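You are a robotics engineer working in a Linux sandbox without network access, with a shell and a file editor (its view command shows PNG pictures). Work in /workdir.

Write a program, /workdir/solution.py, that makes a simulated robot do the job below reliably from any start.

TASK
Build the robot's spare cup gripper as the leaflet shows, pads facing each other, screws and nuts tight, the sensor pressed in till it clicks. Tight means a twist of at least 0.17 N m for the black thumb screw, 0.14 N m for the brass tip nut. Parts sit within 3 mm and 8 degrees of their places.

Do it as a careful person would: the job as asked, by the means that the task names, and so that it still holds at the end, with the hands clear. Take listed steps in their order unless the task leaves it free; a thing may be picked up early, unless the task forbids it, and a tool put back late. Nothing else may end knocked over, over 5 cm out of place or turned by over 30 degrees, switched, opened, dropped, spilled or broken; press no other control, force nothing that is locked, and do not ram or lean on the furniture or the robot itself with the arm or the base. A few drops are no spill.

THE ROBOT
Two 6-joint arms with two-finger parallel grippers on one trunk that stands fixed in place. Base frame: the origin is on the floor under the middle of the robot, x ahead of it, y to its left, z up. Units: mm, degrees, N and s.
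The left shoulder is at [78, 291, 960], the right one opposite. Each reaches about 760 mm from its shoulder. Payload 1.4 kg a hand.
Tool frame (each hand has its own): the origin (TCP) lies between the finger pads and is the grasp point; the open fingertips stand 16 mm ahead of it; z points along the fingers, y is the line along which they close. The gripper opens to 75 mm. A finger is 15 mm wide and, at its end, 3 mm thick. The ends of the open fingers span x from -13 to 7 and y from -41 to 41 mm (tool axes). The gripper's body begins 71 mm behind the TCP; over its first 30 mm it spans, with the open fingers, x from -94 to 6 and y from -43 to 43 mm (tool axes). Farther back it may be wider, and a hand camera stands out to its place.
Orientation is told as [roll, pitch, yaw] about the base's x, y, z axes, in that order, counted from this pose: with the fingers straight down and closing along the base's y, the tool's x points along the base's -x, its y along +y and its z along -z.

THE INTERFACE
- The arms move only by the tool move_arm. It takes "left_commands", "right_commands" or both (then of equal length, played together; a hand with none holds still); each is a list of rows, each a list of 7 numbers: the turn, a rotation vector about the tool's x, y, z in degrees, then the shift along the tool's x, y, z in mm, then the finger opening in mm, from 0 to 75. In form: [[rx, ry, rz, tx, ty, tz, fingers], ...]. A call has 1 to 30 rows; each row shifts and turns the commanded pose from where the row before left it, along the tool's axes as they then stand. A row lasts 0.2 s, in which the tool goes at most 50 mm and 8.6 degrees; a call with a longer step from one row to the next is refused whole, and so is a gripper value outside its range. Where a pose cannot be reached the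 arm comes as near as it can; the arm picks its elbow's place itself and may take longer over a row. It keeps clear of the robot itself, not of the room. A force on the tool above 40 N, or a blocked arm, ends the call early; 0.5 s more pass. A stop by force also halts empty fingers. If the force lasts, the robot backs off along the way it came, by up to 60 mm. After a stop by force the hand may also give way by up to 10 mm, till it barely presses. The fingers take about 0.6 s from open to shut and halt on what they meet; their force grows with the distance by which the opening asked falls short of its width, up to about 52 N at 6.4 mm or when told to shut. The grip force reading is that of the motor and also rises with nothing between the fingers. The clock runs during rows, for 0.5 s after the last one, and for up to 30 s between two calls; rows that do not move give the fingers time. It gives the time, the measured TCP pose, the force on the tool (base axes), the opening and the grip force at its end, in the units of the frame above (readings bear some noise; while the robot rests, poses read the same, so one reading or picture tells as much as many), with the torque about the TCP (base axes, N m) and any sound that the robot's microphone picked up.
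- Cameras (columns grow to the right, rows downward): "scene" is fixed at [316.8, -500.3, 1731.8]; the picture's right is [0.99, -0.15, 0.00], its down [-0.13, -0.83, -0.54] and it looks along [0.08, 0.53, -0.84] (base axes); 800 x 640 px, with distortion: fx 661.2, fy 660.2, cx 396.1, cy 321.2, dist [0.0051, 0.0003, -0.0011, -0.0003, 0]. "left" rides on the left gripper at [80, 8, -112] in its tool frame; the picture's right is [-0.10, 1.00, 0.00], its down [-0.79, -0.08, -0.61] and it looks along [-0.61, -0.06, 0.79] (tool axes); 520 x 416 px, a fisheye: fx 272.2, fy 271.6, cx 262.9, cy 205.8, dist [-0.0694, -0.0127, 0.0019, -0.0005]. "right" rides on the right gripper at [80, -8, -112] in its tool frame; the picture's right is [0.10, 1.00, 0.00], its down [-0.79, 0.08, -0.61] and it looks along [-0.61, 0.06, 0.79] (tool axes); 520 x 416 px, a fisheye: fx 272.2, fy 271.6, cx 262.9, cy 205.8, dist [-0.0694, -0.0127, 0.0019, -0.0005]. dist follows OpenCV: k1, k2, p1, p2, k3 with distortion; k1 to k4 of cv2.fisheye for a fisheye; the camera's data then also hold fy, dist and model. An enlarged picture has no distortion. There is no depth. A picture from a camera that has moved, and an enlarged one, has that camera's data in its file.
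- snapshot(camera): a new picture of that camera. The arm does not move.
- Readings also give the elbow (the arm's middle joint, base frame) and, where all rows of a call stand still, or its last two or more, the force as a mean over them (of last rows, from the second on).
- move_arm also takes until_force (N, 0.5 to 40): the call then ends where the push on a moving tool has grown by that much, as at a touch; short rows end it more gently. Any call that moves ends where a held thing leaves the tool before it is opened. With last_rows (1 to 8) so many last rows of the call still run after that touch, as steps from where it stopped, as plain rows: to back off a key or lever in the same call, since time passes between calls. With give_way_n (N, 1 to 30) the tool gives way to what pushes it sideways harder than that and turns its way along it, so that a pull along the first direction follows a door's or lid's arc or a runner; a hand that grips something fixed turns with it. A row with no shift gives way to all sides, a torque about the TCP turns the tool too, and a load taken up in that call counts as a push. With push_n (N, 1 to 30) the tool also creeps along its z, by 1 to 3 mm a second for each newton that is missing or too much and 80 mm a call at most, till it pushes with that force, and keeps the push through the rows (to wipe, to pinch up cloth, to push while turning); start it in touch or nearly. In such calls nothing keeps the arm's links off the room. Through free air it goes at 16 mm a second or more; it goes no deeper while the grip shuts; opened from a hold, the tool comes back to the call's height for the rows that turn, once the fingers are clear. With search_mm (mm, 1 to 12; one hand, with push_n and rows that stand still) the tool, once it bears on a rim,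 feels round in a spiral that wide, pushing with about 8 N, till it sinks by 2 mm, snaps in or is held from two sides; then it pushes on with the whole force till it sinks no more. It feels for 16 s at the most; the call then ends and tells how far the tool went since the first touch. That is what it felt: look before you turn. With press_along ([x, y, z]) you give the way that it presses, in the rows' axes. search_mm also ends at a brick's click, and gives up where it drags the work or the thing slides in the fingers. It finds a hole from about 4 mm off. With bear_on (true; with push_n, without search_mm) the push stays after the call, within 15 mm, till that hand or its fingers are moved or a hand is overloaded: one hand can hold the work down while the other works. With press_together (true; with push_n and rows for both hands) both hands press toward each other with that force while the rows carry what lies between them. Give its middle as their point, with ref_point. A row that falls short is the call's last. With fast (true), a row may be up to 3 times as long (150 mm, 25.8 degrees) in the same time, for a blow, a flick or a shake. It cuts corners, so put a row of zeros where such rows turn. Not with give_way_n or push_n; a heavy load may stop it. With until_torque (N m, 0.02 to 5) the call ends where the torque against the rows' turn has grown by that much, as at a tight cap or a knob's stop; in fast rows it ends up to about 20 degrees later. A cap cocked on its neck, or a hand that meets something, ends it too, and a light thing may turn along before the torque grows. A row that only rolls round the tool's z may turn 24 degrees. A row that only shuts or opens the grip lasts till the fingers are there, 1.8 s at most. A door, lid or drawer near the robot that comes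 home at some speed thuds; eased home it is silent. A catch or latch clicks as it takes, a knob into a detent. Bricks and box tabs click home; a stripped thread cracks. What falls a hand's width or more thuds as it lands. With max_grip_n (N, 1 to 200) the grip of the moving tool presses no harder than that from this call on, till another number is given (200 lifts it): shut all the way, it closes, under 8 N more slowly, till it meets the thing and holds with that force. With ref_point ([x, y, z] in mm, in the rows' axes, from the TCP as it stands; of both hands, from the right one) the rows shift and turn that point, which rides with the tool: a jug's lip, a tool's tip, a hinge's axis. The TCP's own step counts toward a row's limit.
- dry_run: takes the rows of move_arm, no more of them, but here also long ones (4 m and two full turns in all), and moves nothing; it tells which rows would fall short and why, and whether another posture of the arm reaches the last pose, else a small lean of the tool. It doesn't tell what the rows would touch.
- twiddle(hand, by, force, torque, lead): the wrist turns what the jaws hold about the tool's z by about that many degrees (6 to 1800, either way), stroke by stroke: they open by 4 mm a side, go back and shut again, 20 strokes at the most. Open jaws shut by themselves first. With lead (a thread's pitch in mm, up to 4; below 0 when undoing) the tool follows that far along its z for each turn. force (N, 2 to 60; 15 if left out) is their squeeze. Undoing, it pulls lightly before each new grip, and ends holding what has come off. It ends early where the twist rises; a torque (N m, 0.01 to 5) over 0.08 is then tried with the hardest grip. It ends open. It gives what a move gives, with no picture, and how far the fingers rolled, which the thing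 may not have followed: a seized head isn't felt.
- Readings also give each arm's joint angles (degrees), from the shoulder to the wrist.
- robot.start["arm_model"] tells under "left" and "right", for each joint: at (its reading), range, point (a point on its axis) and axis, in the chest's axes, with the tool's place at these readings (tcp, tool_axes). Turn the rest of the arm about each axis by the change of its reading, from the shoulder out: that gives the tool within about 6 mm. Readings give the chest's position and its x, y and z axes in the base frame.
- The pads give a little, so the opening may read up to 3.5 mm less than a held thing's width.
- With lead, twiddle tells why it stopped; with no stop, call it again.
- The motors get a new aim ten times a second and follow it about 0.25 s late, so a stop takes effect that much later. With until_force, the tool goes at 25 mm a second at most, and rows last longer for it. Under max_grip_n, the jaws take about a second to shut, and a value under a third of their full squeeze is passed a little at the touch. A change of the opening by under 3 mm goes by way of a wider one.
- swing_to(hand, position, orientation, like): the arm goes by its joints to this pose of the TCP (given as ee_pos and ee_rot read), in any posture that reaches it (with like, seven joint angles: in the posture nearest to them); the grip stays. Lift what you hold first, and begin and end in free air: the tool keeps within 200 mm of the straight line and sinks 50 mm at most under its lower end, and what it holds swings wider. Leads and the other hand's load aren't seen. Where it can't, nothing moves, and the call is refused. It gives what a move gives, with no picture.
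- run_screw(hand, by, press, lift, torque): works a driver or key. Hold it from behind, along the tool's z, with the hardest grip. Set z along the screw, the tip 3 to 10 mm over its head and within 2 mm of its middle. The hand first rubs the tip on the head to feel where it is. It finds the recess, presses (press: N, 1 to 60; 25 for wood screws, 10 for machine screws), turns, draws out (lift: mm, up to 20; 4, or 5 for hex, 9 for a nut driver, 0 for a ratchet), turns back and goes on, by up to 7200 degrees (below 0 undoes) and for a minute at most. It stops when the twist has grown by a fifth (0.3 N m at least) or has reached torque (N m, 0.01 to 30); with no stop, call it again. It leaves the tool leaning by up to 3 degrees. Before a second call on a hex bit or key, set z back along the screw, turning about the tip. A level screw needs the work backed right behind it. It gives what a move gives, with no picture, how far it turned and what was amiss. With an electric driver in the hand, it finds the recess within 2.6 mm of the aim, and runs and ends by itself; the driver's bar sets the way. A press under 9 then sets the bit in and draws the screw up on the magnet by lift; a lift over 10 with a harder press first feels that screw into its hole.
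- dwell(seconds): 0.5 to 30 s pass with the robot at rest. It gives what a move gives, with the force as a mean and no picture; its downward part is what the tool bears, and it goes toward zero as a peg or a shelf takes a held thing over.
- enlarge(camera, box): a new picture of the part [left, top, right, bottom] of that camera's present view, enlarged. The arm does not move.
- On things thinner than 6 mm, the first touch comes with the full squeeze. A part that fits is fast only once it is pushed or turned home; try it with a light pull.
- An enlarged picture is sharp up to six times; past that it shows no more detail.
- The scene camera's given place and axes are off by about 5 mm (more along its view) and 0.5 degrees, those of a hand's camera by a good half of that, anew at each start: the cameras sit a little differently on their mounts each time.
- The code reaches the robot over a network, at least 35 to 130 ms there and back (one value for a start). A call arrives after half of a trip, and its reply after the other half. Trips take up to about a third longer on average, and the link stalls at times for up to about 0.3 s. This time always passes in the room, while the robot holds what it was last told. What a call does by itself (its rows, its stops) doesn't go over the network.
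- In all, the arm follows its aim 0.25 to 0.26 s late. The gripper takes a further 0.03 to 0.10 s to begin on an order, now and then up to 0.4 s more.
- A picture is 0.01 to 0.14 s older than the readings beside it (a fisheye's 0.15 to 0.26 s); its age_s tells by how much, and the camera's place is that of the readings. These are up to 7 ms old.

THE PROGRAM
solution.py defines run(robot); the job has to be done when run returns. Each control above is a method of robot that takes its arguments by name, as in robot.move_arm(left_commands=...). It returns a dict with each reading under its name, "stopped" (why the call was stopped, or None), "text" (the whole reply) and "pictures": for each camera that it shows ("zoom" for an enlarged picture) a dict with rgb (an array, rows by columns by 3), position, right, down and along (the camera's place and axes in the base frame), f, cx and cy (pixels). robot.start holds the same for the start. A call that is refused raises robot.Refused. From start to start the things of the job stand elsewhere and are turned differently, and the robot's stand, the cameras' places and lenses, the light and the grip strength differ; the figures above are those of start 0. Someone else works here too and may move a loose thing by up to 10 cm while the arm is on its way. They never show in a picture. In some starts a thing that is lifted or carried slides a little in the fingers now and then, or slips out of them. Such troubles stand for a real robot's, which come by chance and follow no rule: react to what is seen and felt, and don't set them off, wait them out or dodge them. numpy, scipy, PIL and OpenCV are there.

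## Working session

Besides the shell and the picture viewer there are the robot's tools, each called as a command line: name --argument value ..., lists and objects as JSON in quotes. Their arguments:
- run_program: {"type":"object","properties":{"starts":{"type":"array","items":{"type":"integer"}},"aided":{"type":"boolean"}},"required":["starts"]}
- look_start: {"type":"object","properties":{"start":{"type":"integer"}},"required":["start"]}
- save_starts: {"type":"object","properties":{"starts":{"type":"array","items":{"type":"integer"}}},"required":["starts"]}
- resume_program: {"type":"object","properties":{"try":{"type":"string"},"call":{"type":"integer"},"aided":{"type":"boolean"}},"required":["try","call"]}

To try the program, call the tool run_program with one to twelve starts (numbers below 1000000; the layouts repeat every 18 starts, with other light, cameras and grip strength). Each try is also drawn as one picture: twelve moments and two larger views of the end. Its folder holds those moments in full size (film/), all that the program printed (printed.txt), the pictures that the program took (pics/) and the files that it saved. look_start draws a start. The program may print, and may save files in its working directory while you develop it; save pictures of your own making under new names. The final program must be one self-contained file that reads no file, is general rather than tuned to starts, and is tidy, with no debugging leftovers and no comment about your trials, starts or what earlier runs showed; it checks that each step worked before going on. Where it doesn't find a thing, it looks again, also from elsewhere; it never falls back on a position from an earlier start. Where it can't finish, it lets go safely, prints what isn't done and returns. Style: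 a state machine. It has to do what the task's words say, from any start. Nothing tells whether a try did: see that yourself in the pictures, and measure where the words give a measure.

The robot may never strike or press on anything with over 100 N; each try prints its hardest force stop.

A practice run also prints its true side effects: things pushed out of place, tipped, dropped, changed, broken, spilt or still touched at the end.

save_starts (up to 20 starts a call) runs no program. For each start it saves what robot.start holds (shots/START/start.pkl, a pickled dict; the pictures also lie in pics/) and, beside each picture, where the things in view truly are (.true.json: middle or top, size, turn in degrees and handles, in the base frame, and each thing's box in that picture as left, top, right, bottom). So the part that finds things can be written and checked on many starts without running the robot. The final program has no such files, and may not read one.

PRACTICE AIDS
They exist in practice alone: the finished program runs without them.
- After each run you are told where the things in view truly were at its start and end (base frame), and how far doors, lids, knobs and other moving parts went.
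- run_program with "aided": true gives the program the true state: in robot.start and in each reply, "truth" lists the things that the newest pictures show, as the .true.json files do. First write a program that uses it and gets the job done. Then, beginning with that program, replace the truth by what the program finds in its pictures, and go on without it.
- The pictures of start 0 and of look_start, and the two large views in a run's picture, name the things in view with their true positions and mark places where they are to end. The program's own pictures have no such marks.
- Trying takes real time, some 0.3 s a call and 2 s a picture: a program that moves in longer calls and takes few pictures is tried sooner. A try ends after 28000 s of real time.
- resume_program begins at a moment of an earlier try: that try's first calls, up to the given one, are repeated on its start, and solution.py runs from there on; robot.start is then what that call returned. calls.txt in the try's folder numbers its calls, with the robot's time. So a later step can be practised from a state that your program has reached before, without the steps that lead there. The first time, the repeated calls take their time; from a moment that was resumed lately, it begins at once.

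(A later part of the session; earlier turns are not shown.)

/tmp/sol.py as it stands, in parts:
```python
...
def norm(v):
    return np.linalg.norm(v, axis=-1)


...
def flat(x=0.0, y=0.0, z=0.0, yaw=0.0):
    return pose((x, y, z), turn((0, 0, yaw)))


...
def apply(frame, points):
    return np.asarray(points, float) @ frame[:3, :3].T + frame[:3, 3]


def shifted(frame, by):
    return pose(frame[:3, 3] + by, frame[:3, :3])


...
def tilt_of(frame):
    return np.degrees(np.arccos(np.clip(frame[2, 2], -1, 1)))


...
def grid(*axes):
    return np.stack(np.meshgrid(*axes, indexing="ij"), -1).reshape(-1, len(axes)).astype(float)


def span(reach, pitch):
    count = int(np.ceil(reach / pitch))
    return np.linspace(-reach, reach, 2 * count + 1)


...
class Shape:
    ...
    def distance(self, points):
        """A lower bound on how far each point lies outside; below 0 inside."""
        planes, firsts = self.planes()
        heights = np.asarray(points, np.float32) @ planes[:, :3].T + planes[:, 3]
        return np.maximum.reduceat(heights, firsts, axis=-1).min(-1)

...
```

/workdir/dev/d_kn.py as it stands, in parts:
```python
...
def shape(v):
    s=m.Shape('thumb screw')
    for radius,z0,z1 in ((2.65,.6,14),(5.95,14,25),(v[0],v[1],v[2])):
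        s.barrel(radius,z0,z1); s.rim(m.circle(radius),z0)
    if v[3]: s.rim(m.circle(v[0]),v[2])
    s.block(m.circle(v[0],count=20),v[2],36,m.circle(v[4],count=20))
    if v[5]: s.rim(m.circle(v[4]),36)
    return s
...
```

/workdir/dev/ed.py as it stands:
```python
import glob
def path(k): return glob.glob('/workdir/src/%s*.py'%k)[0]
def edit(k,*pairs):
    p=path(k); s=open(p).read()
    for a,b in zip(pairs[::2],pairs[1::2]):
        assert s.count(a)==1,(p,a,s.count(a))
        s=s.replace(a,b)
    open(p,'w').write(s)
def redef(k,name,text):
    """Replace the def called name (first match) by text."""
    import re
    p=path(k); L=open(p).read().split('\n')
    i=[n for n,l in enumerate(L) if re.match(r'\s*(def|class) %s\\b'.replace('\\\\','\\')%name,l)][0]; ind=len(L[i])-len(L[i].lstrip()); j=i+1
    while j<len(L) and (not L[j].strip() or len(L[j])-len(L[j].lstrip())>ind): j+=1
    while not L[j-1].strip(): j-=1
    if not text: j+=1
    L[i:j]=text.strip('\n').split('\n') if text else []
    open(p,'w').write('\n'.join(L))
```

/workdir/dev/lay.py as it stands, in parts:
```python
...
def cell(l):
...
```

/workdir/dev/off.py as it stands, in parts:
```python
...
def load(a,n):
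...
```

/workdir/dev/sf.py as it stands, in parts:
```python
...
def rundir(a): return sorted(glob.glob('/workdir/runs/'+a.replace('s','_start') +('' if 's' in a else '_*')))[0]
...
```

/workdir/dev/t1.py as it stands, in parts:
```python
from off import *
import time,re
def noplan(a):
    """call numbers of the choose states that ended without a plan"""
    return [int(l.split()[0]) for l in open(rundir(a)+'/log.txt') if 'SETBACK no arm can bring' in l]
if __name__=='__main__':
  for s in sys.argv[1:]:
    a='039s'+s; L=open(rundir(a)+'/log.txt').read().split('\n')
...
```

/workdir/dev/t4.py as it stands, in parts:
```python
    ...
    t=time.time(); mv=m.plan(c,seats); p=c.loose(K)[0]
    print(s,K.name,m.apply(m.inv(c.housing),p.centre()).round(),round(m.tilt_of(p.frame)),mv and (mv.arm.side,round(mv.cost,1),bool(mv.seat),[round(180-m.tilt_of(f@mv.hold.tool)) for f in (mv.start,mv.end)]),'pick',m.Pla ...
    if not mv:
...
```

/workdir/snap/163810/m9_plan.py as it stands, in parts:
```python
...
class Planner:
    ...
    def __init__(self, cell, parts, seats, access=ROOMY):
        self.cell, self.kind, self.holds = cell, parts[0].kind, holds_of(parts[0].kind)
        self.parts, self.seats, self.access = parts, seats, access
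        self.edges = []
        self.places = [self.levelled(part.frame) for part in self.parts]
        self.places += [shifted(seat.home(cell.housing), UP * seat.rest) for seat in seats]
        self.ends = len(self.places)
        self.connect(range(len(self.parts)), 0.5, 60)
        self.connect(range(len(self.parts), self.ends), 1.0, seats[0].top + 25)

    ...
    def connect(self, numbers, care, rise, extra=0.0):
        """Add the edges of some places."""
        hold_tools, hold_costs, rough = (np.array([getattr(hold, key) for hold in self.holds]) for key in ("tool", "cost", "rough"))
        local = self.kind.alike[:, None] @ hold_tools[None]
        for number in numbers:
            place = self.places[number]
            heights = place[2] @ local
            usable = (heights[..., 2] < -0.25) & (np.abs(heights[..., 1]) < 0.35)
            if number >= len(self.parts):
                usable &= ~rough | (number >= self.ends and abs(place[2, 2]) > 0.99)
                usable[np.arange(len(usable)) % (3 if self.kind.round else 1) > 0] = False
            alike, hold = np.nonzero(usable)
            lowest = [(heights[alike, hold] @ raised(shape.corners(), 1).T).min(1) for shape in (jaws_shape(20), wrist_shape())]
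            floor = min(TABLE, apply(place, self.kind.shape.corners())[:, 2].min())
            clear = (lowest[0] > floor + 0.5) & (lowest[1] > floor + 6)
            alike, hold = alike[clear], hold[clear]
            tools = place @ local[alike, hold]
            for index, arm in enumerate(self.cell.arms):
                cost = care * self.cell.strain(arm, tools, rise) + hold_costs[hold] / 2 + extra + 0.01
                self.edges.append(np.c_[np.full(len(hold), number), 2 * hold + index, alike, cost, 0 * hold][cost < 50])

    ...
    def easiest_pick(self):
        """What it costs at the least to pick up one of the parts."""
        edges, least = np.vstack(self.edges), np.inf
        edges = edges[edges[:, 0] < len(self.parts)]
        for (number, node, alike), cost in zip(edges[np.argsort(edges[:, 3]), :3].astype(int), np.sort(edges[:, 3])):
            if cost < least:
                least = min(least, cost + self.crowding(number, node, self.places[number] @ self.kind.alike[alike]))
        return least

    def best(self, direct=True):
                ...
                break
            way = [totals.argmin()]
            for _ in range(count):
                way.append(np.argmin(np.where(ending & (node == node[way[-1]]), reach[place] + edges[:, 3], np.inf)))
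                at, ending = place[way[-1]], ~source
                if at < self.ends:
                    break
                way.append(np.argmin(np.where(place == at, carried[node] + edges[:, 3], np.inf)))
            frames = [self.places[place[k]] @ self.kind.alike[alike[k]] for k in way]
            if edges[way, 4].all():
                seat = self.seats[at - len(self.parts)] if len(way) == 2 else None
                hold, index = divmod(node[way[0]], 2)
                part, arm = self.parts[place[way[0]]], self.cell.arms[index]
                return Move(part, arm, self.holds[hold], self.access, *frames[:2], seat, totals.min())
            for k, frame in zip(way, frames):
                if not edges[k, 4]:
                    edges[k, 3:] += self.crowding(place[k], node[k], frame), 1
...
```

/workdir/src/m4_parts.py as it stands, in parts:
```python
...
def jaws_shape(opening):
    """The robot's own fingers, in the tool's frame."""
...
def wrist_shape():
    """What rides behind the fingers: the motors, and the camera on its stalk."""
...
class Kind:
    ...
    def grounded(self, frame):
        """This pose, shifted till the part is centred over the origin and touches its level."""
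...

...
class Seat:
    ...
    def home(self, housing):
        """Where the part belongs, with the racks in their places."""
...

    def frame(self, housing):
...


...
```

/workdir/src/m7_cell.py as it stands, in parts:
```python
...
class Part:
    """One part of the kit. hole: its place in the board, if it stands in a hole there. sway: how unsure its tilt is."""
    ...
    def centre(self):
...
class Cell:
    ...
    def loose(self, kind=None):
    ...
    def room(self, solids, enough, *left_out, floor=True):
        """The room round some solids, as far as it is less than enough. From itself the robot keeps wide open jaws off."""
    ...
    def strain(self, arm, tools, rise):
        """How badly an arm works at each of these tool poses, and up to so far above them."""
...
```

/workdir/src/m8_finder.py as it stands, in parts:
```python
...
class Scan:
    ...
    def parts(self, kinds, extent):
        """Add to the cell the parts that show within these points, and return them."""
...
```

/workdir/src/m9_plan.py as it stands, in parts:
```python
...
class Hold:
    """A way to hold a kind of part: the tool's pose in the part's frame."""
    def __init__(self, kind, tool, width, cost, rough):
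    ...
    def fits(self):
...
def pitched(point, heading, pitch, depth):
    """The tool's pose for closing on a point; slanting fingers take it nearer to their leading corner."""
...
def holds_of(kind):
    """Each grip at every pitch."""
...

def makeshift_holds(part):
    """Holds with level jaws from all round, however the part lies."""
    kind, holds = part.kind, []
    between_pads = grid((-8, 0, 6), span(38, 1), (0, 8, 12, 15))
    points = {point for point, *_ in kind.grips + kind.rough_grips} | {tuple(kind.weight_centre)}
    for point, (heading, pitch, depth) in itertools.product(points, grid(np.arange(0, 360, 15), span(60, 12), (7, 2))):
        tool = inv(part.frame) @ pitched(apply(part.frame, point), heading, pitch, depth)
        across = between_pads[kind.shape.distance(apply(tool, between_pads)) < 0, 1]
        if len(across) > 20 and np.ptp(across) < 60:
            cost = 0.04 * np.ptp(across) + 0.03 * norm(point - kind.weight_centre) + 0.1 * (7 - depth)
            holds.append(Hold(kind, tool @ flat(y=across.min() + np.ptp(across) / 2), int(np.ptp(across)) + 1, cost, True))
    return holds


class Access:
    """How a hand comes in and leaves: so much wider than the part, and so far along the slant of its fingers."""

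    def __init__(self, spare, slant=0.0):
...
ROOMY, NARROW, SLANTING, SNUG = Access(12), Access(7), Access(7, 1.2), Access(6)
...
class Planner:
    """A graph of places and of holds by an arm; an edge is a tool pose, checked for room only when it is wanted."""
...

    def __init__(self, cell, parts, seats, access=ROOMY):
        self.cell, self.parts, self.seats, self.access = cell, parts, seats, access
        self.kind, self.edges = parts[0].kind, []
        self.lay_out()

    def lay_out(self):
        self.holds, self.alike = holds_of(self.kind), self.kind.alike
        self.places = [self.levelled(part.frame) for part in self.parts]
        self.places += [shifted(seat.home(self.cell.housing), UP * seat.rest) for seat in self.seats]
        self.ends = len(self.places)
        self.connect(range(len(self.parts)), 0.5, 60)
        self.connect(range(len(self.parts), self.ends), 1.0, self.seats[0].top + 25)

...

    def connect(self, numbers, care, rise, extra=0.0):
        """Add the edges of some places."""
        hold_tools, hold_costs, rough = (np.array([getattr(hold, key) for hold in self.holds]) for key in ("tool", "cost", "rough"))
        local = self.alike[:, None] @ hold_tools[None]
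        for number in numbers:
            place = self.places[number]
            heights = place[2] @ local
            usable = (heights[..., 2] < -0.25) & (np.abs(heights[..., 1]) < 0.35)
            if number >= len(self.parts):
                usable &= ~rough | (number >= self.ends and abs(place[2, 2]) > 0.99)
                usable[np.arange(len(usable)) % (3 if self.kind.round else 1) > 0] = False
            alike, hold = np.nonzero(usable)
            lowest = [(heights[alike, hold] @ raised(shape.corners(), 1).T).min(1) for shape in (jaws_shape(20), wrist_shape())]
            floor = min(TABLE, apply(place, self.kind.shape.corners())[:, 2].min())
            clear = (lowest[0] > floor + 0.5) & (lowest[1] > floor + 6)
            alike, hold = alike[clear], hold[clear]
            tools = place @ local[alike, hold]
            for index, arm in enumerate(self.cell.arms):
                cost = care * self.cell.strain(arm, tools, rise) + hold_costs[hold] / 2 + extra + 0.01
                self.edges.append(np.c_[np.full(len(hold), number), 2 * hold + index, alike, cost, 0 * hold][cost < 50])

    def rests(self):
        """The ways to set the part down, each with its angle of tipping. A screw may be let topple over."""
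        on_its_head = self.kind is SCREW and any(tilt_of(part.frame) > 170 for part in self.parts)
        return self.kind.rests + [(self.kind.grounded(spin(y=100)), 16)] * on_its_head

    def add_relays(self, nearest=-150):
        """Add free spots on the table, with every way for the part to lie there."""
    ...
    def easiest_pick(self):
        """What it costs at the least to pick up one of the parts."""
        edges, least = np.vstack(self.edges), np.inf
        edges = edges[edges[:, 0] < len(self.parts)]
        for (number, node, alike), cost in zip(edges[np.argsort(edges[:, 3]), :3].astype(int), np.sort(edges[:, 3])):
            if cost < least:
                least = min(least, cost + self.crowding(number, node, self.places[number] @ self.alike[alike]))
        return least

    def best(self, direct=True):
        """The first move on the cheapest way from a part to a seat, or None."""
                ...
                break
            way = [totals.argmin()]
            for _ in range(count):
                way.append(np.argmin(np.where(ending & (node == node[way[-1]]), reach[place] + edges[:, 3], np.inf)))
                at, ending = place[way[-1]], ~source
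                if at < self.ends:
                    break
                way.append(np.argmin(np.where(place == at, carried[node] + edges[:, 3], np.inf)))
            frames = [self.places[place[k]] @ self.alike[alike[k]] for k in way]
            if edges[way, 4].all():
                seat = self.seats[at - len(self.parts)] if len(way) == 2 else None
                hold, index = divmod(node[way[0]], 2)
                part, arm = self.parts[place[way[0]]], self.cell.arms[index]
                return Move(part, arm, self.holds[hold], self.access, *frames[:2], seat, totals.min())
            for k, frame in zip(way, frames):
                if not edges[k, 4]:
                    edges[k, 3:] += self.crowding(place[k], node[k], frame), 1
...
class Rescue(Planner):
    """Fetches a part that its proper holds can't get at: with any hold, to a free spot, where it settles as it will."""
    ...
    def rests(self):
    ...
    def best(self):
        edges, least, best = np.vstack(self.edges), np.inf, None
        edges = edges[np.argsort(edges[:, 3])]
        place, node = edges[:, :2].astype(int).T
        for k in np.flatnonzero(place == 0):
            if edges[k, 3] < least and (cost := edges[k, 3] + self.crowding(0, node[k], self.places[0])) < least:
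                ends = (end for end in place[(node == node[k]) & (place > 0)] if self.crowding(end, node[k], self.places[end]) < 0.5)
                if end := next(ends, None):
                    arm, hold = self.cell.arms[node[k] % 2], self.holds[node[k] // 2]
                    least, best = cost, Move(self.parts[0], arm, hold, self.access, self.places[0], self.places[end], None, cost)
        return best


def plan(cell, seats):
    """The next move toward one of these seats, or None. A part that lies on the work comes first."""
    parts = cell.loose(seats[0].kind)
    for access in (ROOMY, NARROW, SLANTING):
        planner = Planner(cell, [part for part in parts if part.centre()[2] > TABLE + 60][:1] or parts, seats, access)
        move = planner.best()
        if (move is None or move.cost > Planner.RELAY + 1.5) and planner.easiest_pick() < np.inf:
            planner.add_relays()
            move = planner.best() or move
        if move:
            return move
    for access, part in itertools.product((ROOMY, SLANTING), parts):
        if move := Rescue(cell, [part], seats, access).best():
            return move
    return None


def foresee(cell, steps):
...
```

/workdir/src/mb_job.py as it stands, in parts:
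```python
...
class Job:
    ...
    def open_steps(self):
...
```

```bash
cd /workdir/dev; cat t7.py; cat ../src/m6_arm.py
```

```text
from off import *
import time
ims=[]
def view_of(a,n):
    r=[r for r in fits(rundir(a)) if any(v['n']==n for v in r['views'])][-1]; d=revive(r,Rep(rundir(a))); return [v for v in d['views'] if v.n==n][0]
def add(V,K,fr,txt):
    im=up(over(V,[(K.shape,np.eye(4))],fr)); k=420/max(im.shape); im=cv2.resize(im,None,fx=k,fy=k,interpolation=cv2.INTER_AREA); o=np.zeros((420,420,3),np.uint8); o[:im.shape[0],:im.shape[1]]=im[:420,:420]; cv2.putText(o,txt,(3,14),0,.5,(0,255,255)); ims.append(o)
if __name__=='__main__':
  print([(k.name,len(k.leanings)) for k in m.KINDS])
  for a,n in (('040s187',361),('040s182',284),('040s188',639)):
    job,nm,R=load(a,n); c=job.cell; h=job.handling; d=[d for d in refit_data(a,n,'cover')]
    if not d: print(a,'none'); continue
    t=time.time(); P=[m.shifted(h.seat.frame(c.housing),m.UP*e) for e in h.seat.entries]
    f=m.search(d[-1]['views'],d[-1]['group'],m.perched(m.COVER,P),6,(4,3,3,4,4,5),d[-1]['blockers'],keep=5)
    print(a,round(f.score,2),m.step_of(m.inv(c.housing)@f.frame),time.time()-t); add(d[-1]['views'][1],m.COVER,f.frame,a)
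  for a,lo,hi,K in (('040s190',1150,1165,m.PAD),('040s186',832,836,m.PAD),('040s189',85,125,m.PINION),('039s176',88,130,m.PINION),('039s169',161,175,m.RACK)):
    job,nm,R=load(a,lo); c=job.cell; c.lost=[m.Part(K,np.eye(4),0)]; c.doubted=[]; ns=sorted({r['views'][0]['n'] for r in fits(rundir(a)) if r['name']==K.name and lo<=r['views'][0]['n']<=hi})
    print(a,ns)
    for n in ns[:3]:
        c.parts=[p for p in c.parts if p.seat or p.kind is not K]; V=view_of(a,n); t=time.time(); spot=V.at_height(V.size/2,750); S=m.Scan(c,V,spot)
        for patch in S.patches()[:2]:
            p=S.identify(patch,[K]); print('  ',n,p and (p.centre().round(),round(m.tilt_of(p.frame)),round(p.score,2),p.sway),round(time.time()-t,1))
            if p and len(ims)<9: add(V,K,p.frame,'%s %d'%(a,n))
  ims+=[ims[0]*0]*(-len(ims)%3); cv2.imwrite('/workdir/view/m.png',np.vstack([np.hstack(ims[i:i+3]) for i in range(0,len(ims),3)]))
from m2_kin import *
from m4_parts import *
from m5_vision import *


# ----------------------------------------------------------------------------
# One arm. Tool poses are true ones unless they are called commands.
# ----------------------------------------------------------------------------

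class Setback(Exception):
    """Something did not go as planned; the state machine tries again."""


def camera_of(picture):
    axes = np.transpose([picture["right"], picture["down"], picture["along"]])
    return pose(picture["position"], Rotation.from_matrix(axes).as_matrix())


def box_round(lens, local, smallest):
    """The part of a camera's whole picture that shows these points of the camera's frame."""
    slopes = local[:, :2] / np.maximum(local[:, 2:], 5.0)
    if lens["model"] == "fisheye":
        radius = np.maximum(norm(slopes), 1e-6)
        angle = np.minimum(np.arctan(radius), 1.05)
        slopes = slopes * (angle * np.polyval(np.r_[lens["dist"][::-1], 1], angle ** 2) / radius)[:, None]
    size = np.array(np.shape(lens["rgb"])[1::-1])
    pixels = np.clip(slopes * lens["f"] + (lens["cx"], lens["cy"]), 0, size)
    half = np.minimum(np.maximum(np.ptp(pixels, axis=0), smallest), size) / 2
    centre = np.clip((pixels.min(0) + pixels.max(0)) / 2, half, size - half)
    return [int(round(value)) for value in np.r_[centre - half, centre + half]]


class Arm:
    WIDEST = 75.0
    FOLDED = np.array([0.0, -18, 116, 72, 90, 0])
    FRICTION = np.array([0.06, 0.26, 0.12, 0.58, 0.52, 0.57])
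    LAG = np.array([0, 0, 0, 0.3, 0.3, 0.3])
    STIFFNESS = np.array([3.0, 7, 6, 0.16, 0.15, 0.11])
    ONSET = np.array([0.15, 0.3, 0.3, 0.62, 0.6, 0.62])
    BACKLASH = np.array([0.156, 0.07, 0, 0.03, 0.08, 0.058])

    def __init__(self, cell, side):
        start = cell.robot.start
        self.cell, self.side = cell, side
        self.chain = Chain(start["arm_model"][side], np.array(start["chest position"]))
        self.lens = start["pictures"][side]
        self.joints = np.zeros(6)
        self.read(start)
        self.aim, self.corrections = self.reading, 0
        self.asked = self.WIDEST
        self.mount = inv(self.reading) @ camera_of(self.lens)
        self.calibration = Calibration(self.chain, self.mount)
        self.calibrated = False
        self.trim = np.eye(4)
        self.held, self.grasp = None, None
        self.failures = []
        self.parked = self.FOLDED + (-45, 0, 0, 0, 0, 0)

    def read(self, reply):
        side = self.side
        axes = Rotation.from_euler("xyz", reply[side + "_ee_rot"], degrees=True).as_matrix() @ FINGERS_DOWN
        self.reading = pose(reply[side + "_ee_pos"], axes)
        self.motors = np.array(reply[side + "_joint angles"], float)[Chain.MOVING]
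        finer = self.chain.inverse(self.reading)[0][0]
        if np.abs(finer - self.motors).max() < 1:
            self.motors = finer
        self.joints = np.clip(self.joints, self.motors - self.BACKLASH, self.motors + self.BACKLASH)
        self.force = np.array(reply[side + "_force"], float)
        self.torque = np.array(reply[side + "_wrist_torque"], float)
        self.opening = float(reply[side + "_opening"])

    def tool_at(self, joints):
        return self.trim @ self.calibration.camera(joints) @ inv(self.mount)

    def tool(self):
        return self.tool_at(self.joints)

    def command_for(self, tool):
        command = tool
        for _ in range(3):
            joints = self.chain.inverse(command)[0][0]
            command = tool @ inv(self.tool_at(joints)) @ self.chain.forward(joints)[0]
        return command

    def joints_for(self, tool):
        """The joint angles that come nearest to this tool pose."""
        joints = self.chain.inverse(self.command_for(tool))[0][0]
        return np.clip(joints, self.chain.limits[:, 0] + 1, self.chain.limits[:, 1] - 1)

    def joints_above(self, tool, rise):
        """Joint angles so far over a tool pose, drawn in as far as it takes to keep the elbow bent."""
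        inward = unit((self.chain.base - tool[:3, 3]) * (1, 1, 0))
        for draw in np.arange(0, rise + 8, 8):
            joints = self.joints_for(shifted(tool, UP * rise + inward * draw))
            if joints[2] > 32:
                break
        return joints

    def wariness(self, tools):
        """How often a step has lately failed near each of these tool poses."""
        return sum(((norm(tools[:, :3, 3] - failed[:3, 3]) < 50) & (np.einsum("nij,ij->n", tools[:, :3, :3], failed[:3, :3]) > 2.85)
                    for failed in self.failures), np.zeros(len(tools)))

    def solids(self, tool, opening=None):
        solids = [(jaws_shape(round(self.opening if opening is None else opening)), tool), (wrist_shape(), tool)]
        return solids + ([(self.held.kind.shape, tool @ self.grasp)] if self.held else [])

    def links(self, joints):
        """A rough shape of the arm from its foot to its wrist."""
        shape, points = Shape("arm"), self.chain.forward(joints)[1]
        points[0, 2] -= 40
        for ends in zip(points[:4], points[1:]):
            shape.hull(np.vstack([end + 36 * grid(*[(-1, 1)] * 3) for end in ends]))
        return shape

    def jaws(self):
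        """The jaws as they hide things; pads that press on a part don't hide its sides."""
        return jaws_shape(round(self.opening + (2.6 if self.held else 0)))

    def blockers(self):
        tool = self.tool()
        return [(self.jaws(), tool, 0.8), (wrist_shape(), tool, -3), (self.links(self.joints), np.eye(4), 0)]

    # Moving

    def play(self, commands, rest=2, **options):
        """Send one row for each command. Returns why the arm stopped early, or None."""
        rows = []
        for command in commands:
            for piece in self.line_to(command, 49.0, sharpest=25.5 if "fast" in options else 8.5):
                change, self.aim = step_of(inv(self.aim) @ piece), piece
                rows.append([*map(float, change[3:]), *map(float, change[:3]), self.asked])
        rows += [[0.0] * 6 + [self.asked]] * rest
        for first in range(0, len(rows), 30):
            reply = self.cell.call("move_arm", **{self.side + "_commands": rows[first:first + 30]}, **options)
            if reply["stopped"] or "out of reach" in reply["text"]:
                self.aim, self.corrections = self.reading, 0
                return reply["stopped"] or "out of reach"
        return None

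    def line_to(self, command, pace=20.0, start=None, sharpest=7.0):
        start = self.aim if start is None else start
        distance, angle = gap(start, command)
        count = int(np.ceil(max(distance / pace, angle / sharpest, 1e-3)))
        return [blend(start, command, (k + 1) / count) for k in range(count)]

    def shift(self, by, pace=20.0, **options):
        return self.play(self.line_to(shifted(self.aim, by), pace), **options)

    def lead(self, change):
        """How far past their goal the joints have to be sent for friction to let them move by this much."""
        lead = self.FRICTION * np.sign(change)
        for _ in range(12):
            lead = self.FRICTION * np.tanh((change + lead) / self.ONSET)
        return lead

    def steer(self, tool, pace=15.0, free=True, **options):
        """Go straight to a tool pose, allowing for backlash and friction. free: nothing is touched on the way."""
        way = self.chain.inverse(self.line_to(self.command_for(tool), pace, self.chain.forward(self.joints)[0]))[0]
        way += self.BACKLASH * np.tanh((way - self.joints) / 0.04)
        stopped = self.play([self.chain.forward(motors)[0] for motors in way + self.lead(way - self.motors)], **options)
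        if free and not stopped:
            self.correct_aim(way[-1])
        return stopped

    def correct_aim(self, expected):
        """The motors' aim is not told; where they come to rest in free air shows it."""
        share = max(0.2, 1 / (1.6 + self.corrections))
        self.aim = self.chain.forward(self.chain.inverse(self.aim)[0][0] + share * (self.motors - expected))[0]
        self.corrections += 1

    def miss(self, tool, points):
        """How far the worst of these points of the tool lies from where it should; height counts less."""
        return norm((apply(tool, points) - apply(self.tool(), points)) * (1, 1, 0.4)).max()

    def settle(self, tool, within=0.7, tries=4, points=((0, 0, 10),), pace=15.0):
        for _ in range(tries):
            if self.miss(tool, points) < within and gap(self.tool(), tool)[1] < max(within, 0.9):
                break
            self.steer(tool, pace)

    def circle(self, tool, centre, by, drift, opening, **options):
        """Set the jaws, then turn from a tool pose about the vertical through a drifting point; the wrist is sent ahead."""
        shares = np.linspace(0, 1, int(abs(by) / 16) + 3)
        shares = 0.7 * shares + 0.3 * (0.5 - 0.5 * np.cos(np.pi * shares))
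        tools = [shifted(turned, share * drift) for share, turned in zip(shares, orbit(tool, centre, by * shares))]
        way = self.chain.inverse([self.command_for(tool) for tool in tools])[0]
        rates = np.gradient(way, axis=0)[1:]
        sent = way[1:] + self.lead(rates)
        sent[:-1] += rates[:-1] * self.LAG
        self.asked = float(opening)
        return self.play([self.aim] + [self.chain.forward(joints)[0] for joints in sent], 1, fast=True, **options)

    def press(self, joints, force):
        """Send the soft joints as far past these angles as it takes to push down with this force."""
        tool, points, axes = self.chain.forward(joints)
        moments = (axes * np.cross(apply(tool, (0, 0, 10)) - points, -UP * force)).sum(1) / 1000
        return self.play(self.line_to(self.chain.forward(joints + moments / self.STIFFNESS)[0], 3.0))

    def relax(self):
        """Stop pushing on whatever the hand is caught in."""
        self.play([self.reading])

    def rise(self, height, pace=6.0):
        self.steer(shifted(self.tool(), UP * height), pace, free=False)

    def set_jaws(self, opening, **options):
        self.asked = float(np.clip(opening, 0, self.WIDEST))
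        self.play([], rest=2, **options)

    def route(self, goal, height, opening):
        """Joint angles on a way up to this height, across and down to the goal, and the room that it lacks."""
        ladders = []
        for joints in (self.joints, goal):
            tool = self.tool_at(joints)
            rises = np.arange(height - tool[2, 3], 0, -35.0)[::-1]
            ladders.append([joints] + [self.joints_above(tool, rise) for rise in rises])
        up, down = ladders
        count = int(np.ceil(np.abs((down[-1] - up[-1]) / (3, 4, 4, 8, 8, 12)).max() + 1e-3))
        way = up[:-1] + list(np.linspace(up[-1], down[-1], count + 1)) + down[-2::-1]
        tools = [self.tool_at(joints) for joints in way]
        rooms = np.array([self.cell.room(self.solids(tool, opening), 25, self.held) for tool in tools])
        spots = np.array([tool[:3, 3] for tool in tools])
        wanted = np.minimum(22, np.minimum(*(min(rooms[k], 8) - 2 + 0.5 * norm((spots - spots[k])[:, :2]) for k in (0, -1))))
        return way, max(0.0, (wanted - rooms).max())

    def swing(self, goal, opening=None):
        """Go to these joint angles, over whatever stands in the way."""
        self.cell.make_way(self)
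        self.asked = self.asked if opening is None else float(min(opening, self.WIDEST))
        widest = self.opening if self.held else max(self.opening, self.asked)
        lowest = min(self.tool()[2, 3], self.tool_at(goal)[2, 3])
        if norm((self.tool() - self.tool_at(goal))[:2, 3]) > 60:
            hanging = self.tool()[2, 3] - min(apply(frame, shape.corners())[:, 2].min() for shape, frame in self.solids(self.tool()))
            tallest = max([kind.height for kind in KINDS if self.cell.loose(kind) or self.cell.lacking(kind)], default=0)
            lowest = max(lowest, TABLE + tallest + 12 + hanging)
        best = None
        for height in np.r_[lowest, np.arange(lowest + 25, TABLE + 330, 30)]:
            way, lack = self.route(goal, height, widest)
            if best is None or lack < best[1] - 1:
                best = way, lack
            if lack < 1:
                break
        commands = [self.aim]
        for joints in best[0][1:]:
            commands += self.line_to(self.chain.forward(joints)[0], 8.0, commands[-1])
        if stopped := self.play(thinned(commands, 32 if self.held else 44), rest=3):
            raise Setback("the %s arm was stopped on its way: %s" % (self.side, stopped))
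        self.corrections = 0
        self.correct_aim(goal - self.lead(goal - best[0][-2]))

    def travel(self, tool, opening=None, within=2.0):
        if gap(self.tool(), tool)[0] > 80:
            self.trim = np.eye(4)
        self.swing(self.joints_for(tool), opening)
        if within:
            self.settle(tool, within, 2)

    # Looking

    def view(self, points, margin=8.0):
        """An enlarged picture of these points and so much round them."""
        camera = self.tool() @ self.mount
        local = apply(inv(camera), points)
        local = np.vstack([local + corner for corner in grid((-margin, margin), (-margin, margin), (0,))])
        reply = self.cell.call("enlarge", camera=self.side, box=box_round(self.lens, local, 87))
        return View(reply["pictures"]["zoom"], camera, [(self.jaws(), inv(self.mount), 0.8)])

    def viewpoints(self, target, distances, slants):
        """Tool poses within reach, and their joint angles, from which the camera sees a point past the fingers."""
        heading = np.degrees(np.arctan2(*(target - self.chain.base)[1::-1]))
        lean, swing, roll, distance, slant = grid(np.arange(-30, 76, 15), span(40, 20), span(100, 25), distances, slants).T
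        tools = (flat(yaw=heading) @ turns(np.outer(lean, (0, -1, 0))) @ turns(np.outer(swing, (1, 0, 0)))
                 @ turns(np.outer(roll, UP)) @ pose(axes=FINGERS_DOWN))
        seen = self.mount[:3, 3] + distance[:, None] * turns(np.outer(slant, (0, -1, 0)))[:, :3, 2]
        tools[:, :3, 3] = target - np.einsum("nij,nj->ni", tools[:, :3, :3], seen)
        joints, spare = self.chain.inverse(tools)
        usable = (spare > 7) & (joints[:, 2] > 42)
        return tools[usable], joints[usable]


def thinned(commands, pace):
    """Rows as long as allowed along a finely stepped way, with a gentle start and end."""
    kept, last = [], commands[0]
    left = np.r_[np.cumsum([gap(a, b)[0] for a, b in zip(commands, commands[1:])][::-1])[::-1], 0]
    for k in range(1, len(commands) - 1):
        distance, angle = gap(last, commands[k + 1])
        if angle > 8.4 or distance > min(pace, 16 + 0.5 * min(left[k], left[0] - left[k])):
            last = commands[k]
            kept.append(last)
    return kept + commands[-1:]
```

```bash
cd /workdir/dev; export OMP_NUM_THREADS=1; cat > t8.py <<'EOF'
from off import *
from t1 import noplan
import time
for s in sys.argv[1:]:
    a=s; n=noplan(a)[0]; job,nm,R=load(a,n); c=job.cell; seats=job.open_steps()[0]; K=seats[0].kind
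    if not c.loose(K):
        r=max([r for r in fits(rundir(a)) if r['name']==K.name and 'identify' in r['who'] and n<r['views'][0]['n']<=noplan(a)[1]],key=lambda r:r['score']); c.parts.append(m.Part(K,r['frame'],r['score']))
    p=c.loose(K)[0]; print(s,p.centre().round(),p.frame[:3,2].round(2),[m.norm((p.centre()-a.chain.base)[:2]).round() for a in c.arms], 'leaflet local',m.apply(m.inv(c.fixtures['leaflet'][1]),p.centre()).round())
    for acc in (m.ROOMY,m.SLANTING):
        t=time.time(); P=m.Rescue(c,[p],seats,acc); E=np.vstack(P.edges); E0=E[E[:,0]==0]; print('holds',len(P.holds),'edges',len(E0),len(E),time.time()-t); out=[]
        for _,node,al,cost,_ in E0:
            h=P.holds[int(node)//2]; tool=P.places[0]@h.tool
            rs=[min(c.room([(m.jaws_shape(h.width+acc.spare),m.shifted(tool,acc.way(tool)*r))],8,p,floor=False),c.room([(m.wrist_shape(),m.shifted(tool,acc.way(tool)*r))],13,p)-5) for r in (0,12,30,55)]
            out.append((round(min(rs),1),np.round(rs,1).tolist(),round(180-m.tilt_of(tool)),round(cost,1),h.fits,h.width,int((E[:,1]==node).sum())))
        print(*sorted(out)[-6:],sep='\n')
EOF
python t8.py 040s180 040s186 040s190
```

```text
040s180 [ 650. -150.  754.] [ 0.3   0.95 -0.  ] [np.float64(742.0), np.float64(608.0)] leaflet local [-359.  168.   14.]
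holds 2611 edges 118 118 1.9913349151611328
(8, [8, 8, 8, 8], 48, np.float64(3.6), True, 59, 1)
(8, [8, 8, 8, 8], 48, np.float64(3.6), True, 59, 1)
(8, [8, 8, 8, 8], 48, np.float64(3.7), False, 48, 1)
(8, [8, 8, 8, 8], 48, np.float64(3.7), False, 53, 1)
(8, [8, 8, 8, 8], 48, np.float64(3.7), True, 28, 1)
(8, [8, 8, 8, 8], 48, np.float64(3.8), True, 27, 1)
holds 2611 edges 118 118 2.2858614921569824
(8, [8, 8, 8, 8], 48, np.float64(3.6), False, 49, 1)
(8, [8, 8, 8, 8], 48, np.float64(3.6), False, 53, 1)
(8, [8, 8, 8, 8], 48, np.float64(3.6), True, 59, 1)
(8, [8, 8, 8, 8], 48, np.float64(3.6), True, 59, 1)
(8, [8, 8, 8, 8], 48, np.float64(3.7), False, 48, 1)
(8, [8, 8, 8, 8], 48, np.float64(3.7), False, 53, 1)
040s186 [623. -51. 747.] [-0.61  0.79 -0.  ] [np.float64(664.0), np.float64(616.0)] leaflet local [-185.   24.    5.]
holds 1584 edges 79 79 0.9460270404815674
(8, [8, 8, 8, 8], 36, np.float64(2.8), True, 49, 1)
(8, [8, 8, 8, 8], 36, np.float64(2.8), True, 50, 1)
(8, [8, 8, 8, 8], 36, np.float64(3.2), False, 45, 1)
(8, [8, 8, 8, 8], 36, np.float64(3.2), True, 52, 1)
(8, [8, 8, 8, 8], 36, np.float64(3.2), True, 52, 1)
(8, [8, 8, 8, 8], 36, np.float64(3.7), True, 55, 1)
holds 1584 edges 79 79 1.1711411476135254
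(8, [8, 8, 8, 8], 36, np.float64(2.8), True, 50, 1)
(8, [8, 8, 8, 8], 36, np.float64(2.9), True, 52, 1)
(8, [8, 8, 8, 8], 36, np.float64(3.2), False, 45, 1)
(8, [8, 8, 8, 8], 36, np.float64(3.2), True, 52, 1)
(8, [8, 8, 8, 8], 36, np.float64(3.2), True, 52, 1)
(8, [8, 8, 8, 8], 36, np.float64(3.7), True, 55, 1)
040s190 [401. -41. 748.] [-0.25  0.97  0.  ] [np.float64(482.0), np.float64(428.0)] leaflet local [175. 292.   8.]
holds 1584 edges 587 587 0.8987226486206055
(7.8, [7.8, 8.0, 8.0, 8.0], 36, np.float64(1.9), True, 47, 1)
(7.8, [7.8, 8.0, 8.0, 8.0], 36, np.float64(1.9), True, 47, 1)
(8, [8, 8, 8, 8], 24, np.float64(1.4), True, 48, 1)
(8, [8, 8, 8, 8], 24, np.float64(1.4), True, 48, 1)
(8, [8, 8, 8, 8], 24, np.float64(1.6), True, 46, 1)
(8, [8, 8, 8, 8], 24, np.float64(1.6), True, 46, 1)
holds 1584 edges 587 587 1.1221745014190674
(6.5, [6.9, 6.5, 8.0, 8.0], 24, np.float64(1.6), True, 50, 1)
(6.5, [6.9, 6.5, 8.0, 8.0], 24, np.float64(1.6), True, 50, 1)
(7.0, [7.3, 7.0, 8.0, 8.0], 24, np.float64(1.5), True, 54, 1)
(7.0, [7.3, 7.0, 8.0, 8.0], 24, np.float64(1.5), True, 54, 1)
(7.4, [7.6, 7.4, 8.0, 8.0], 24, np.float64(1.4), True, 48, 1)
(7.4, [7.6, 7.4, 8.0, 8.0], 24, np.float64(1.4), True, 48, 1)
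```

```bash
cd /workdir/dev; cat > e1.py <<'EOF'
from ed import *
redef('m9','makeshift_holds','''
def makeshift_holds(part):
    """Holds with level jaws from all round, however the part lies; those that meet its faces squarely cost least."""
    kind, holds, across = part.kind, [], span(38, 1)
    between_pads = grid((-4, 0, 4), across, (4, 8, 12, 15))
    points = {point for point, *_ in kind.grips + kind.rough_grips} | {tuple(kind.weight_centre)}
    for point, (heading, pitch, depth) in itertools.product(points, grid(np.arange(0, 360, 10), span(60, 12), (7, 2))):
        tool = inv(part.frame) @ pitched(apply(part.frame, point), heading, pitch, depth)
        solid = (kind.shape.distance(apply(tool, between_pads)) < 0).reshape(3, len(across), -1).any(2)
        if solid.any(1).all():
            sides = np.array([across[row][[0, -1]] for row in solid])
            width, skew = int(np.ptp(sides)) + 1, np.ptp(sides, axis=0).max()
            cost = 0.02 * width + 0.6 * skew + 0.03 * norm(point - kind.weight_centre) + 0.1 * (7 - depth)
            if width < 62 and skew < 6:
                holds.append(Hold(kind, tool @ flat(y=(sides.min() + sides.max()) / 2), width, cost, True))
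    return holds
''')
edit('m9','''                usable &= ~rough | (number >= self.ends and abs(place[2, 2]) > 0.99)
''','''                usable &= ~rough | self.forgiving(number)
''','''    def connect(self, numbers''','''    def forgiving(self, number):
        """Whether a part may be brought to this place in a rough hold."""
        return number >= self.ends and abs(self.places[number][2, 2]) > 0.99

    def connect(self, numbers''','''    def rests(self):
        return [(self.kind.grounded(self.places[0]), 16)]
''','''    def rests(self):
        return [(self.kind.grounded(self.places[0]), 16)]

    def forgiving(self, number):
        return True
''')
EOF
python e1.py; export OMP_NUM_THREADS=1; sed -i 's/mv and (mv.arm.side,/mv and (mv.arm.side,mv.hold.width,mv.end[:3,3].round(),/' t4.py; python t4.py 040s180 040s186 040s190
cat > t9.py <<'EOF'
# random fallen poses: how often is there a plan
from off import *
import time
job,nm,R=load(sys.argv[1],int(sys.argv[2])); c=job.cell; rng=np.random.default_rng(1)
steps=job.open_steps(); base=list(c.parts)
for seats in steps:
    K=seats[0].kind; res=[]; t=time.time()
    for i in range(8):
        while True:
            rest=[r for r,tp in K.rests if tp>14]; fr=c.housing@m.flat(rng.uniform(-330,330),rng.uniform(-170,150),-70,rng.uniform(0,360))@rest[rng.integers(len(rest))]
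            c.parts=[p for p in base if p.seat or p.kind is not K]
            if c.room([(K.shape,m.shifted(fr,m.UP*1))],3,floor=False)>0.5: break
        p=m.Part(K,fr,0.7); c.parts.append(p); t1=time.time(); mv=m.plan(c,seats)
        res.append('-(%d,%d)'%tuple(m.apply(m.inv(c.housing),p.centre())[:2]) if not mv else 'S' if mv.seat else 'r' if mv.hold in m.holds_of(K) else 'X%d'%mv.hold.width)
    print(K.name,res,round(time.time()-t),flush=True)
EOF
timeout 500 python t9.py 040s180 30
```

```text
{'pinion': [(0, 62), (90, 21)], 'jaw rack': [(0, 30), (94, 26), (100, 55), (94, 28)], 'dowel': [(0, 9), (90, 30)], 'cover': [(0, 84), (180, 84)], 'thumb screw': [(0, 6), (180, 47), (90, 5), (69, 16)], 'sensor': [(0, 22), (180, 52), (90, 17), (123, 6), (38, 14)], 'finger': [(0, 24), (180, 22), (90, 43), (90, 47), (90, 47), (90, 40)], 'pad': [(0, 17), (90, 44), (90, 67)], 'tip plate': [(0, 69), (90, 15), (90, 21), (90, 18)], 'tip nut': [(0, 48), (180, 57), (90, 17), (56, 10)]}
040s180 finger [-295. -165.  -56.] 90 ('right', 60, array([385., 215., 757.]), np.float64(2.4), False, [48, 48]) pick inf 2.6s
040s186 pad [-157. -144.  -63.] 90 ('right', 46, array([ 517., -246.,  747.]), np.float64(3.0), False, [36, 36]) pick inf 1.3s
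040s190 pad [166.  77. -62.] 90 ('left', 32, array([337., 221., 747.]), np.float64(22.4), False, [10, 10]) pick inf 1.2sTraceback (most recent call last):
  File "/workdir/dev/t9.py", line 4, in <module>
    job,nm,R=load(sys.argv[1],int(sys.argv[2])); c=job.cell; rng=np.random.default_rng(1)
             ~~~~^^^^^^^^^^^^^^^^^^^^^^^^^^^^^^
  File "/workdir/dev/off.py", line 21, in load
    job,nm,R.n=U(open(f,'rb')).load(); harness.upgrade(job,m); return job,nm,R
                                       ~~~~~~~~~~~~~~~^^^^^^^
  File "/workdir/dev/harness.py", line 135, in upgrade
    c=job.cell; c.__dict__.setdefault('lost',[m.Part(m.DOWEL,c.fixtures['board'][1],0)]); c.__dict__.setdefault('doubted',[]); job.__dict__.setdefault('searches',0)
                                                             ~~~~~~~~~~^^^^^^^^^
KeyError: 'board'
```

```bash
cd /workdir/dev; cat > e1.py <<'EOF'
from ed import *
edit('m9','''        edges = edges[np.argsort(edges[:, 3])]
        place, node = edges[:, :2].astype(int).T
        for k in np.flatnonzero(place == 0):''','''        carries = norm((self.places - self.places[0])[:, :3, 3])
        edges = edges[np.argsort(edges[:, 3] + carries[edges[:, 0].astype(int)] / 250)]
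        place, node = edges[:, :2].astype(int).T
        for k in np.flatnonzero(place == 0):''')
EOF
python e1.py; export OMP_NUM_THREADS=1; python t4.py 040s180 040s186;  grep -m3 "STATE choose" ../runs/040_start180/log.txt; timeout 550 python t9.py 040s180 75
```

```text
{'pinion': [(0, 62), (90, 21)], 'jaw rack': [(0, 30), (94, 26), (100, 55), (94, 28)], 'dowel': [(0, 9), (90, 30)], 'cover': [(0, 84), (180, 84)], 'thumb screw': [(0, 6), (180, 47), (90, 5), (69, 16)], 'sensor': [(0, 22), (180, 52), (90, 17), (123, 6), (38, 14)], 'finger': [(0, 24), (180, 22), (90, 43), (90, 47), (90, 47), (90, 40)], 'pad': [(0, 17), (90, 44), (90, 67)], 'tip plate': [(0, 69), (90, 15), (90, 21), (90, 18)], 'tip nut': [(0, 48), (180, 57), (90, 17), (56, 10)]}
040s180 finger [-295. -165.  -56.] 90 ('right', 60, array([540., -48., 757.]), np.float64(2.4), False, [48, 48]) pick inf 3.3s
040s186 pad [-157. -144.  -63.] 90 ('right', 46, array([ 529., -237.,  747.]), np.float64(3.0), False, [36, 36]) pick inf 1.9s
  35   11.9 STATE choose  real 114 cpu 17
  77  106.2 STATE choose  real 313 cpu 48
 107  134.6 STATE choose  real 361 cpu 51
pinion ['r', 'X13', 'S', 'S', 'r', 'X9', 'S', 'X9'] 34
jaw rack ['S', '-(-149,-167)', 'S', 'X16', 'S', 'S', 'r', 'S'] 10
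dowel ['-(-64,-75)', '-(-70,-95)', '-(127,-3)', '-(2,-164)', 'S', 'r', 'r', 'S'] 14
cover ['-(-314,-149)', '-(96,133)', '-(-286,-116)', 'S', '-(-304,-140)', '-(-93,-142)', 'X59', '-(-306,-158)'] 41
thumb screw ['S', 'r', 'S', 'S', 'S', 'S', 'r', 'r'] 8
sensor ['r', 'r', 'S', 'S', 'S', 'S', 'r', 'S'] 15
finger ['S', 'X27', 'S', 'r', 'S', 'r', 'r', 'r'] 19
pad ['S', 'r', 'X46', 'X41', 'S', 'X45', 'S', 'r'] 13
tip plate ['X9', 'S', 'X9', 'S', '-(-109,-21)', 'S', 'S', 'X13'] 14
tip nut ['r', 'S', 'r', 'S', 'r', 'r', 'r', 'S'] 9
```

```bash
cd /workdir/dev; cat > e1.py <<'EOF'
from ed import *
redef('m9','Rescue','')
redef('m9','forgiving','')
redef('m9','makeshift_holds','''
def makeshift_holds(cell, part):
    """Holds with level jaws from all round, however the part lies; those that meet its faces squarely cost least."""
    kind, holds, across = part.kind, [], span(38, 1)
    between_pads = grid((-4, 0, 4), across, (4, 8, 12, 15))
    for point in {point for point, *_ in kind.grips + kind.rough_grips} | {tuple(kind.weight_centre)}:
        angles = grid(np.arange(0, 360, 10), span(60, 12), (7, 2))
        tools = np.array([pitched(apply(part.frame, point), *choice) for choice in angles])
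        within_reach = np.minimum(*(cell.strain(arm, tools, 60) for arm in cell.arms)) < np.inf
        for tool, depth in zip(inv(part.frame) @ tools[within_reach], angles[within_reach, 2]):
            solid = (kind.shape.distance(apply(tool, between_pads)) < 0).reshape(3, len(across), -1).any(2)
            if solid.any(1).all():
                sides = np.array([across[row][[0, -1]] for row in solid])
                width, skew = int(np.ptp(sides)) + 1, np.ptp(sides, axis=0).max()
                cost = 0.04 * width + skew + 0.06 * norm(point - kind.weight_centre) + 0.2 * (7 - depth)
                if width < 62 and skew < 6:
                    holds.append(Hold(kind, tool @ flat(y=(sides.min() + sides.max()) / 2), width, 2.5 + cost, True))
    return holds
''')
edit('m9','''                usable &= ~rough | self.forgiving(number)
''','''                usable &= ~rough | (number >= self.ends and (abs(place[2, 2]) > 0.99 or self.makeshift))
''','''    def __init__(self, cell, parts, seats, access=ROOMY):
        self.cell, self.parts, self.seats, self.access = cell, parts, seats, access
        self.kind, self.edges = parts[0].kind, []
        self.lay_out()

    def lay_out(self):
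        self.holds, self.alike = holds_of(self.kind), self.kind.alike
''','''    def __init__(self, cell, parts, seats, access=ROOMY, makeshift=False):
        self.cell, self.parts, self.seats, self.access, self.makeshift = cell, parts, seats, access, makeshift
        self.kind, self.edges = parts[0].kind, []
        self.holds = holds_of(self.kind) + (makeshift_holds(cell, parts[0]) if makeshift else [])
''',
'''        self.places += [shifted(seat.home(self.cell.housing), UP * seat.rest) for seat in self.seats]''','''        self.places += [shifted(seat.home(cell.housing), UP * seat.rest) for seat in seats]''',
'1.0, self.seats[0].top + 25)','1.0, seats[0].top + 25)',
'local = self.alike[:, None] @ hold_tools[None]','local = self.kind.alike[:, None] @ hold_tools[None]',
'self.places[number] @ self.alike[alike]','self.places[number] @ self.kind.alike[alike]',
'self.places[place[k]] @ self.alike[alike[k]]','self.places[place[k]] @ self.kind.alike[alike[k]]')
redef('m9','plan','''
def plan(cell, seats):
    """The next move toward one of these seats, or None. A part that lies on the work comes first."""
    loose = cell.loose(seats[0].kind)
    first = [part for part in loose if part.centre()[2] > TABLE + 60][:1] or loose
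    options = [(first, access, False) for access in (ROOMY, NARROW, SLANTING)]
    options += [([part], access, True) for access in (ROOMY, SLANTING) for part in first]
    for parts, access, makeshift in options:
        planner = Planner(cell, parts, seats, access, makeshift)
        move = planner.best()
        if (move is None or move.cost > Planner.RELAY + 1.5) and planner.easiest_pick() < np.inf:
            planner.add_relays()
            move = planner.best() or move
        if move:
            return move
    return None
''')
EOF
python e1.py; grep -n -B3 -A3 "^def plan(" ../src/m9_plan.py; export OMP_NUM_THREADS=1; python t4.py 040s180 040s186; timeout 550 python t9.py 040s180 75
```

```text
222-
223-
224-
225:def plan(cell, seats):
226-    """The next move toward one of these seats, or None. A part that lies on the work comes first."""
227-    loose = cell.loose(seats[0].kind)
228-    first = [part for part in loose if part.centre()[2] > TABLE + 60][:1] or loose
{'pinion': [(0, 62), (90, 21)], 'jaw rack': [(0, 30), (94, 26), (100, 55), (94, 28)], 'dowel': [(0, 9), (90, 30)], 'cover': [(0, 84), (180, 84)], 'thumb screw': [(0, 6), (180, 47), (90, 5), (69, 16)], 'sensor': [(0, 22), (180, 52), (90, 17), (123, 6), (38, 14)], 'finger': [(0, 24), (180, 22), (90, 43), (90, 47), (90, 47), (90, 40)], 'pad': [(0, 17), (90, 44), (90, 67)], 'tip plate': [(0, 69), (90, 15), (90, 21), (90, 18)], 'tip nut': [(0, 48), (180, 57), (90, 17), (56, 10)]}
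040s180 finger [-295. -165.  -56.] 90 ('right', 60, array([387., 218., 757.]), np.float64(17.2), False, [48, 48]) pick inf 3.9s
040s186 pad [-157. -144.  -63.] 90 ('left', 35, array([359., 255., 740.]), np.float64(20.8), False, [48, 45]) pick inf 2.3s
pinion ['r', 'X12', 'S', 'S', 'r', 'X9', 'S', 'X9'] 43
jaw rack ['S', '-(-149,-167)', 'S', 'X16', 'S', 'S', 'r', 'S'] 4
dowel ['-(-64,-75)', '-(-70,-95)', '-(127,-3)', '-(2,-164)', 'S', 'r', 'r', 'S'] 6
cover ['-(-314,-149)', '-(96,133)', '-(-286,-116)', 'S', '-(-304,-140)', '-(-93,-142)', '-(100,132)', '-(-306,-158)'] 17
thumb screw ['S', 'r', 'S', 'S', 'S', 'S', 'r', 'r'] 7
sensor ['r', 'r', 'S', 'S', 'S', 'S', 'r', 'S'] 14
finger ['S', 'X23', 'S', 'r', 'S', 'r', 'r', 'r'] 17
pad ['S', 'r', 'X46', 'X36', 'S', 'X45', 'S', 'r'] 14
tip plate ['X9', 'S', 'X9', 'S', '-(-109,-21)', 'S', 'S', 'X10'] 12
tip nut ['r', 'S', 'r', 'S', 'r', 'r', 'r', 'S'] 5
```

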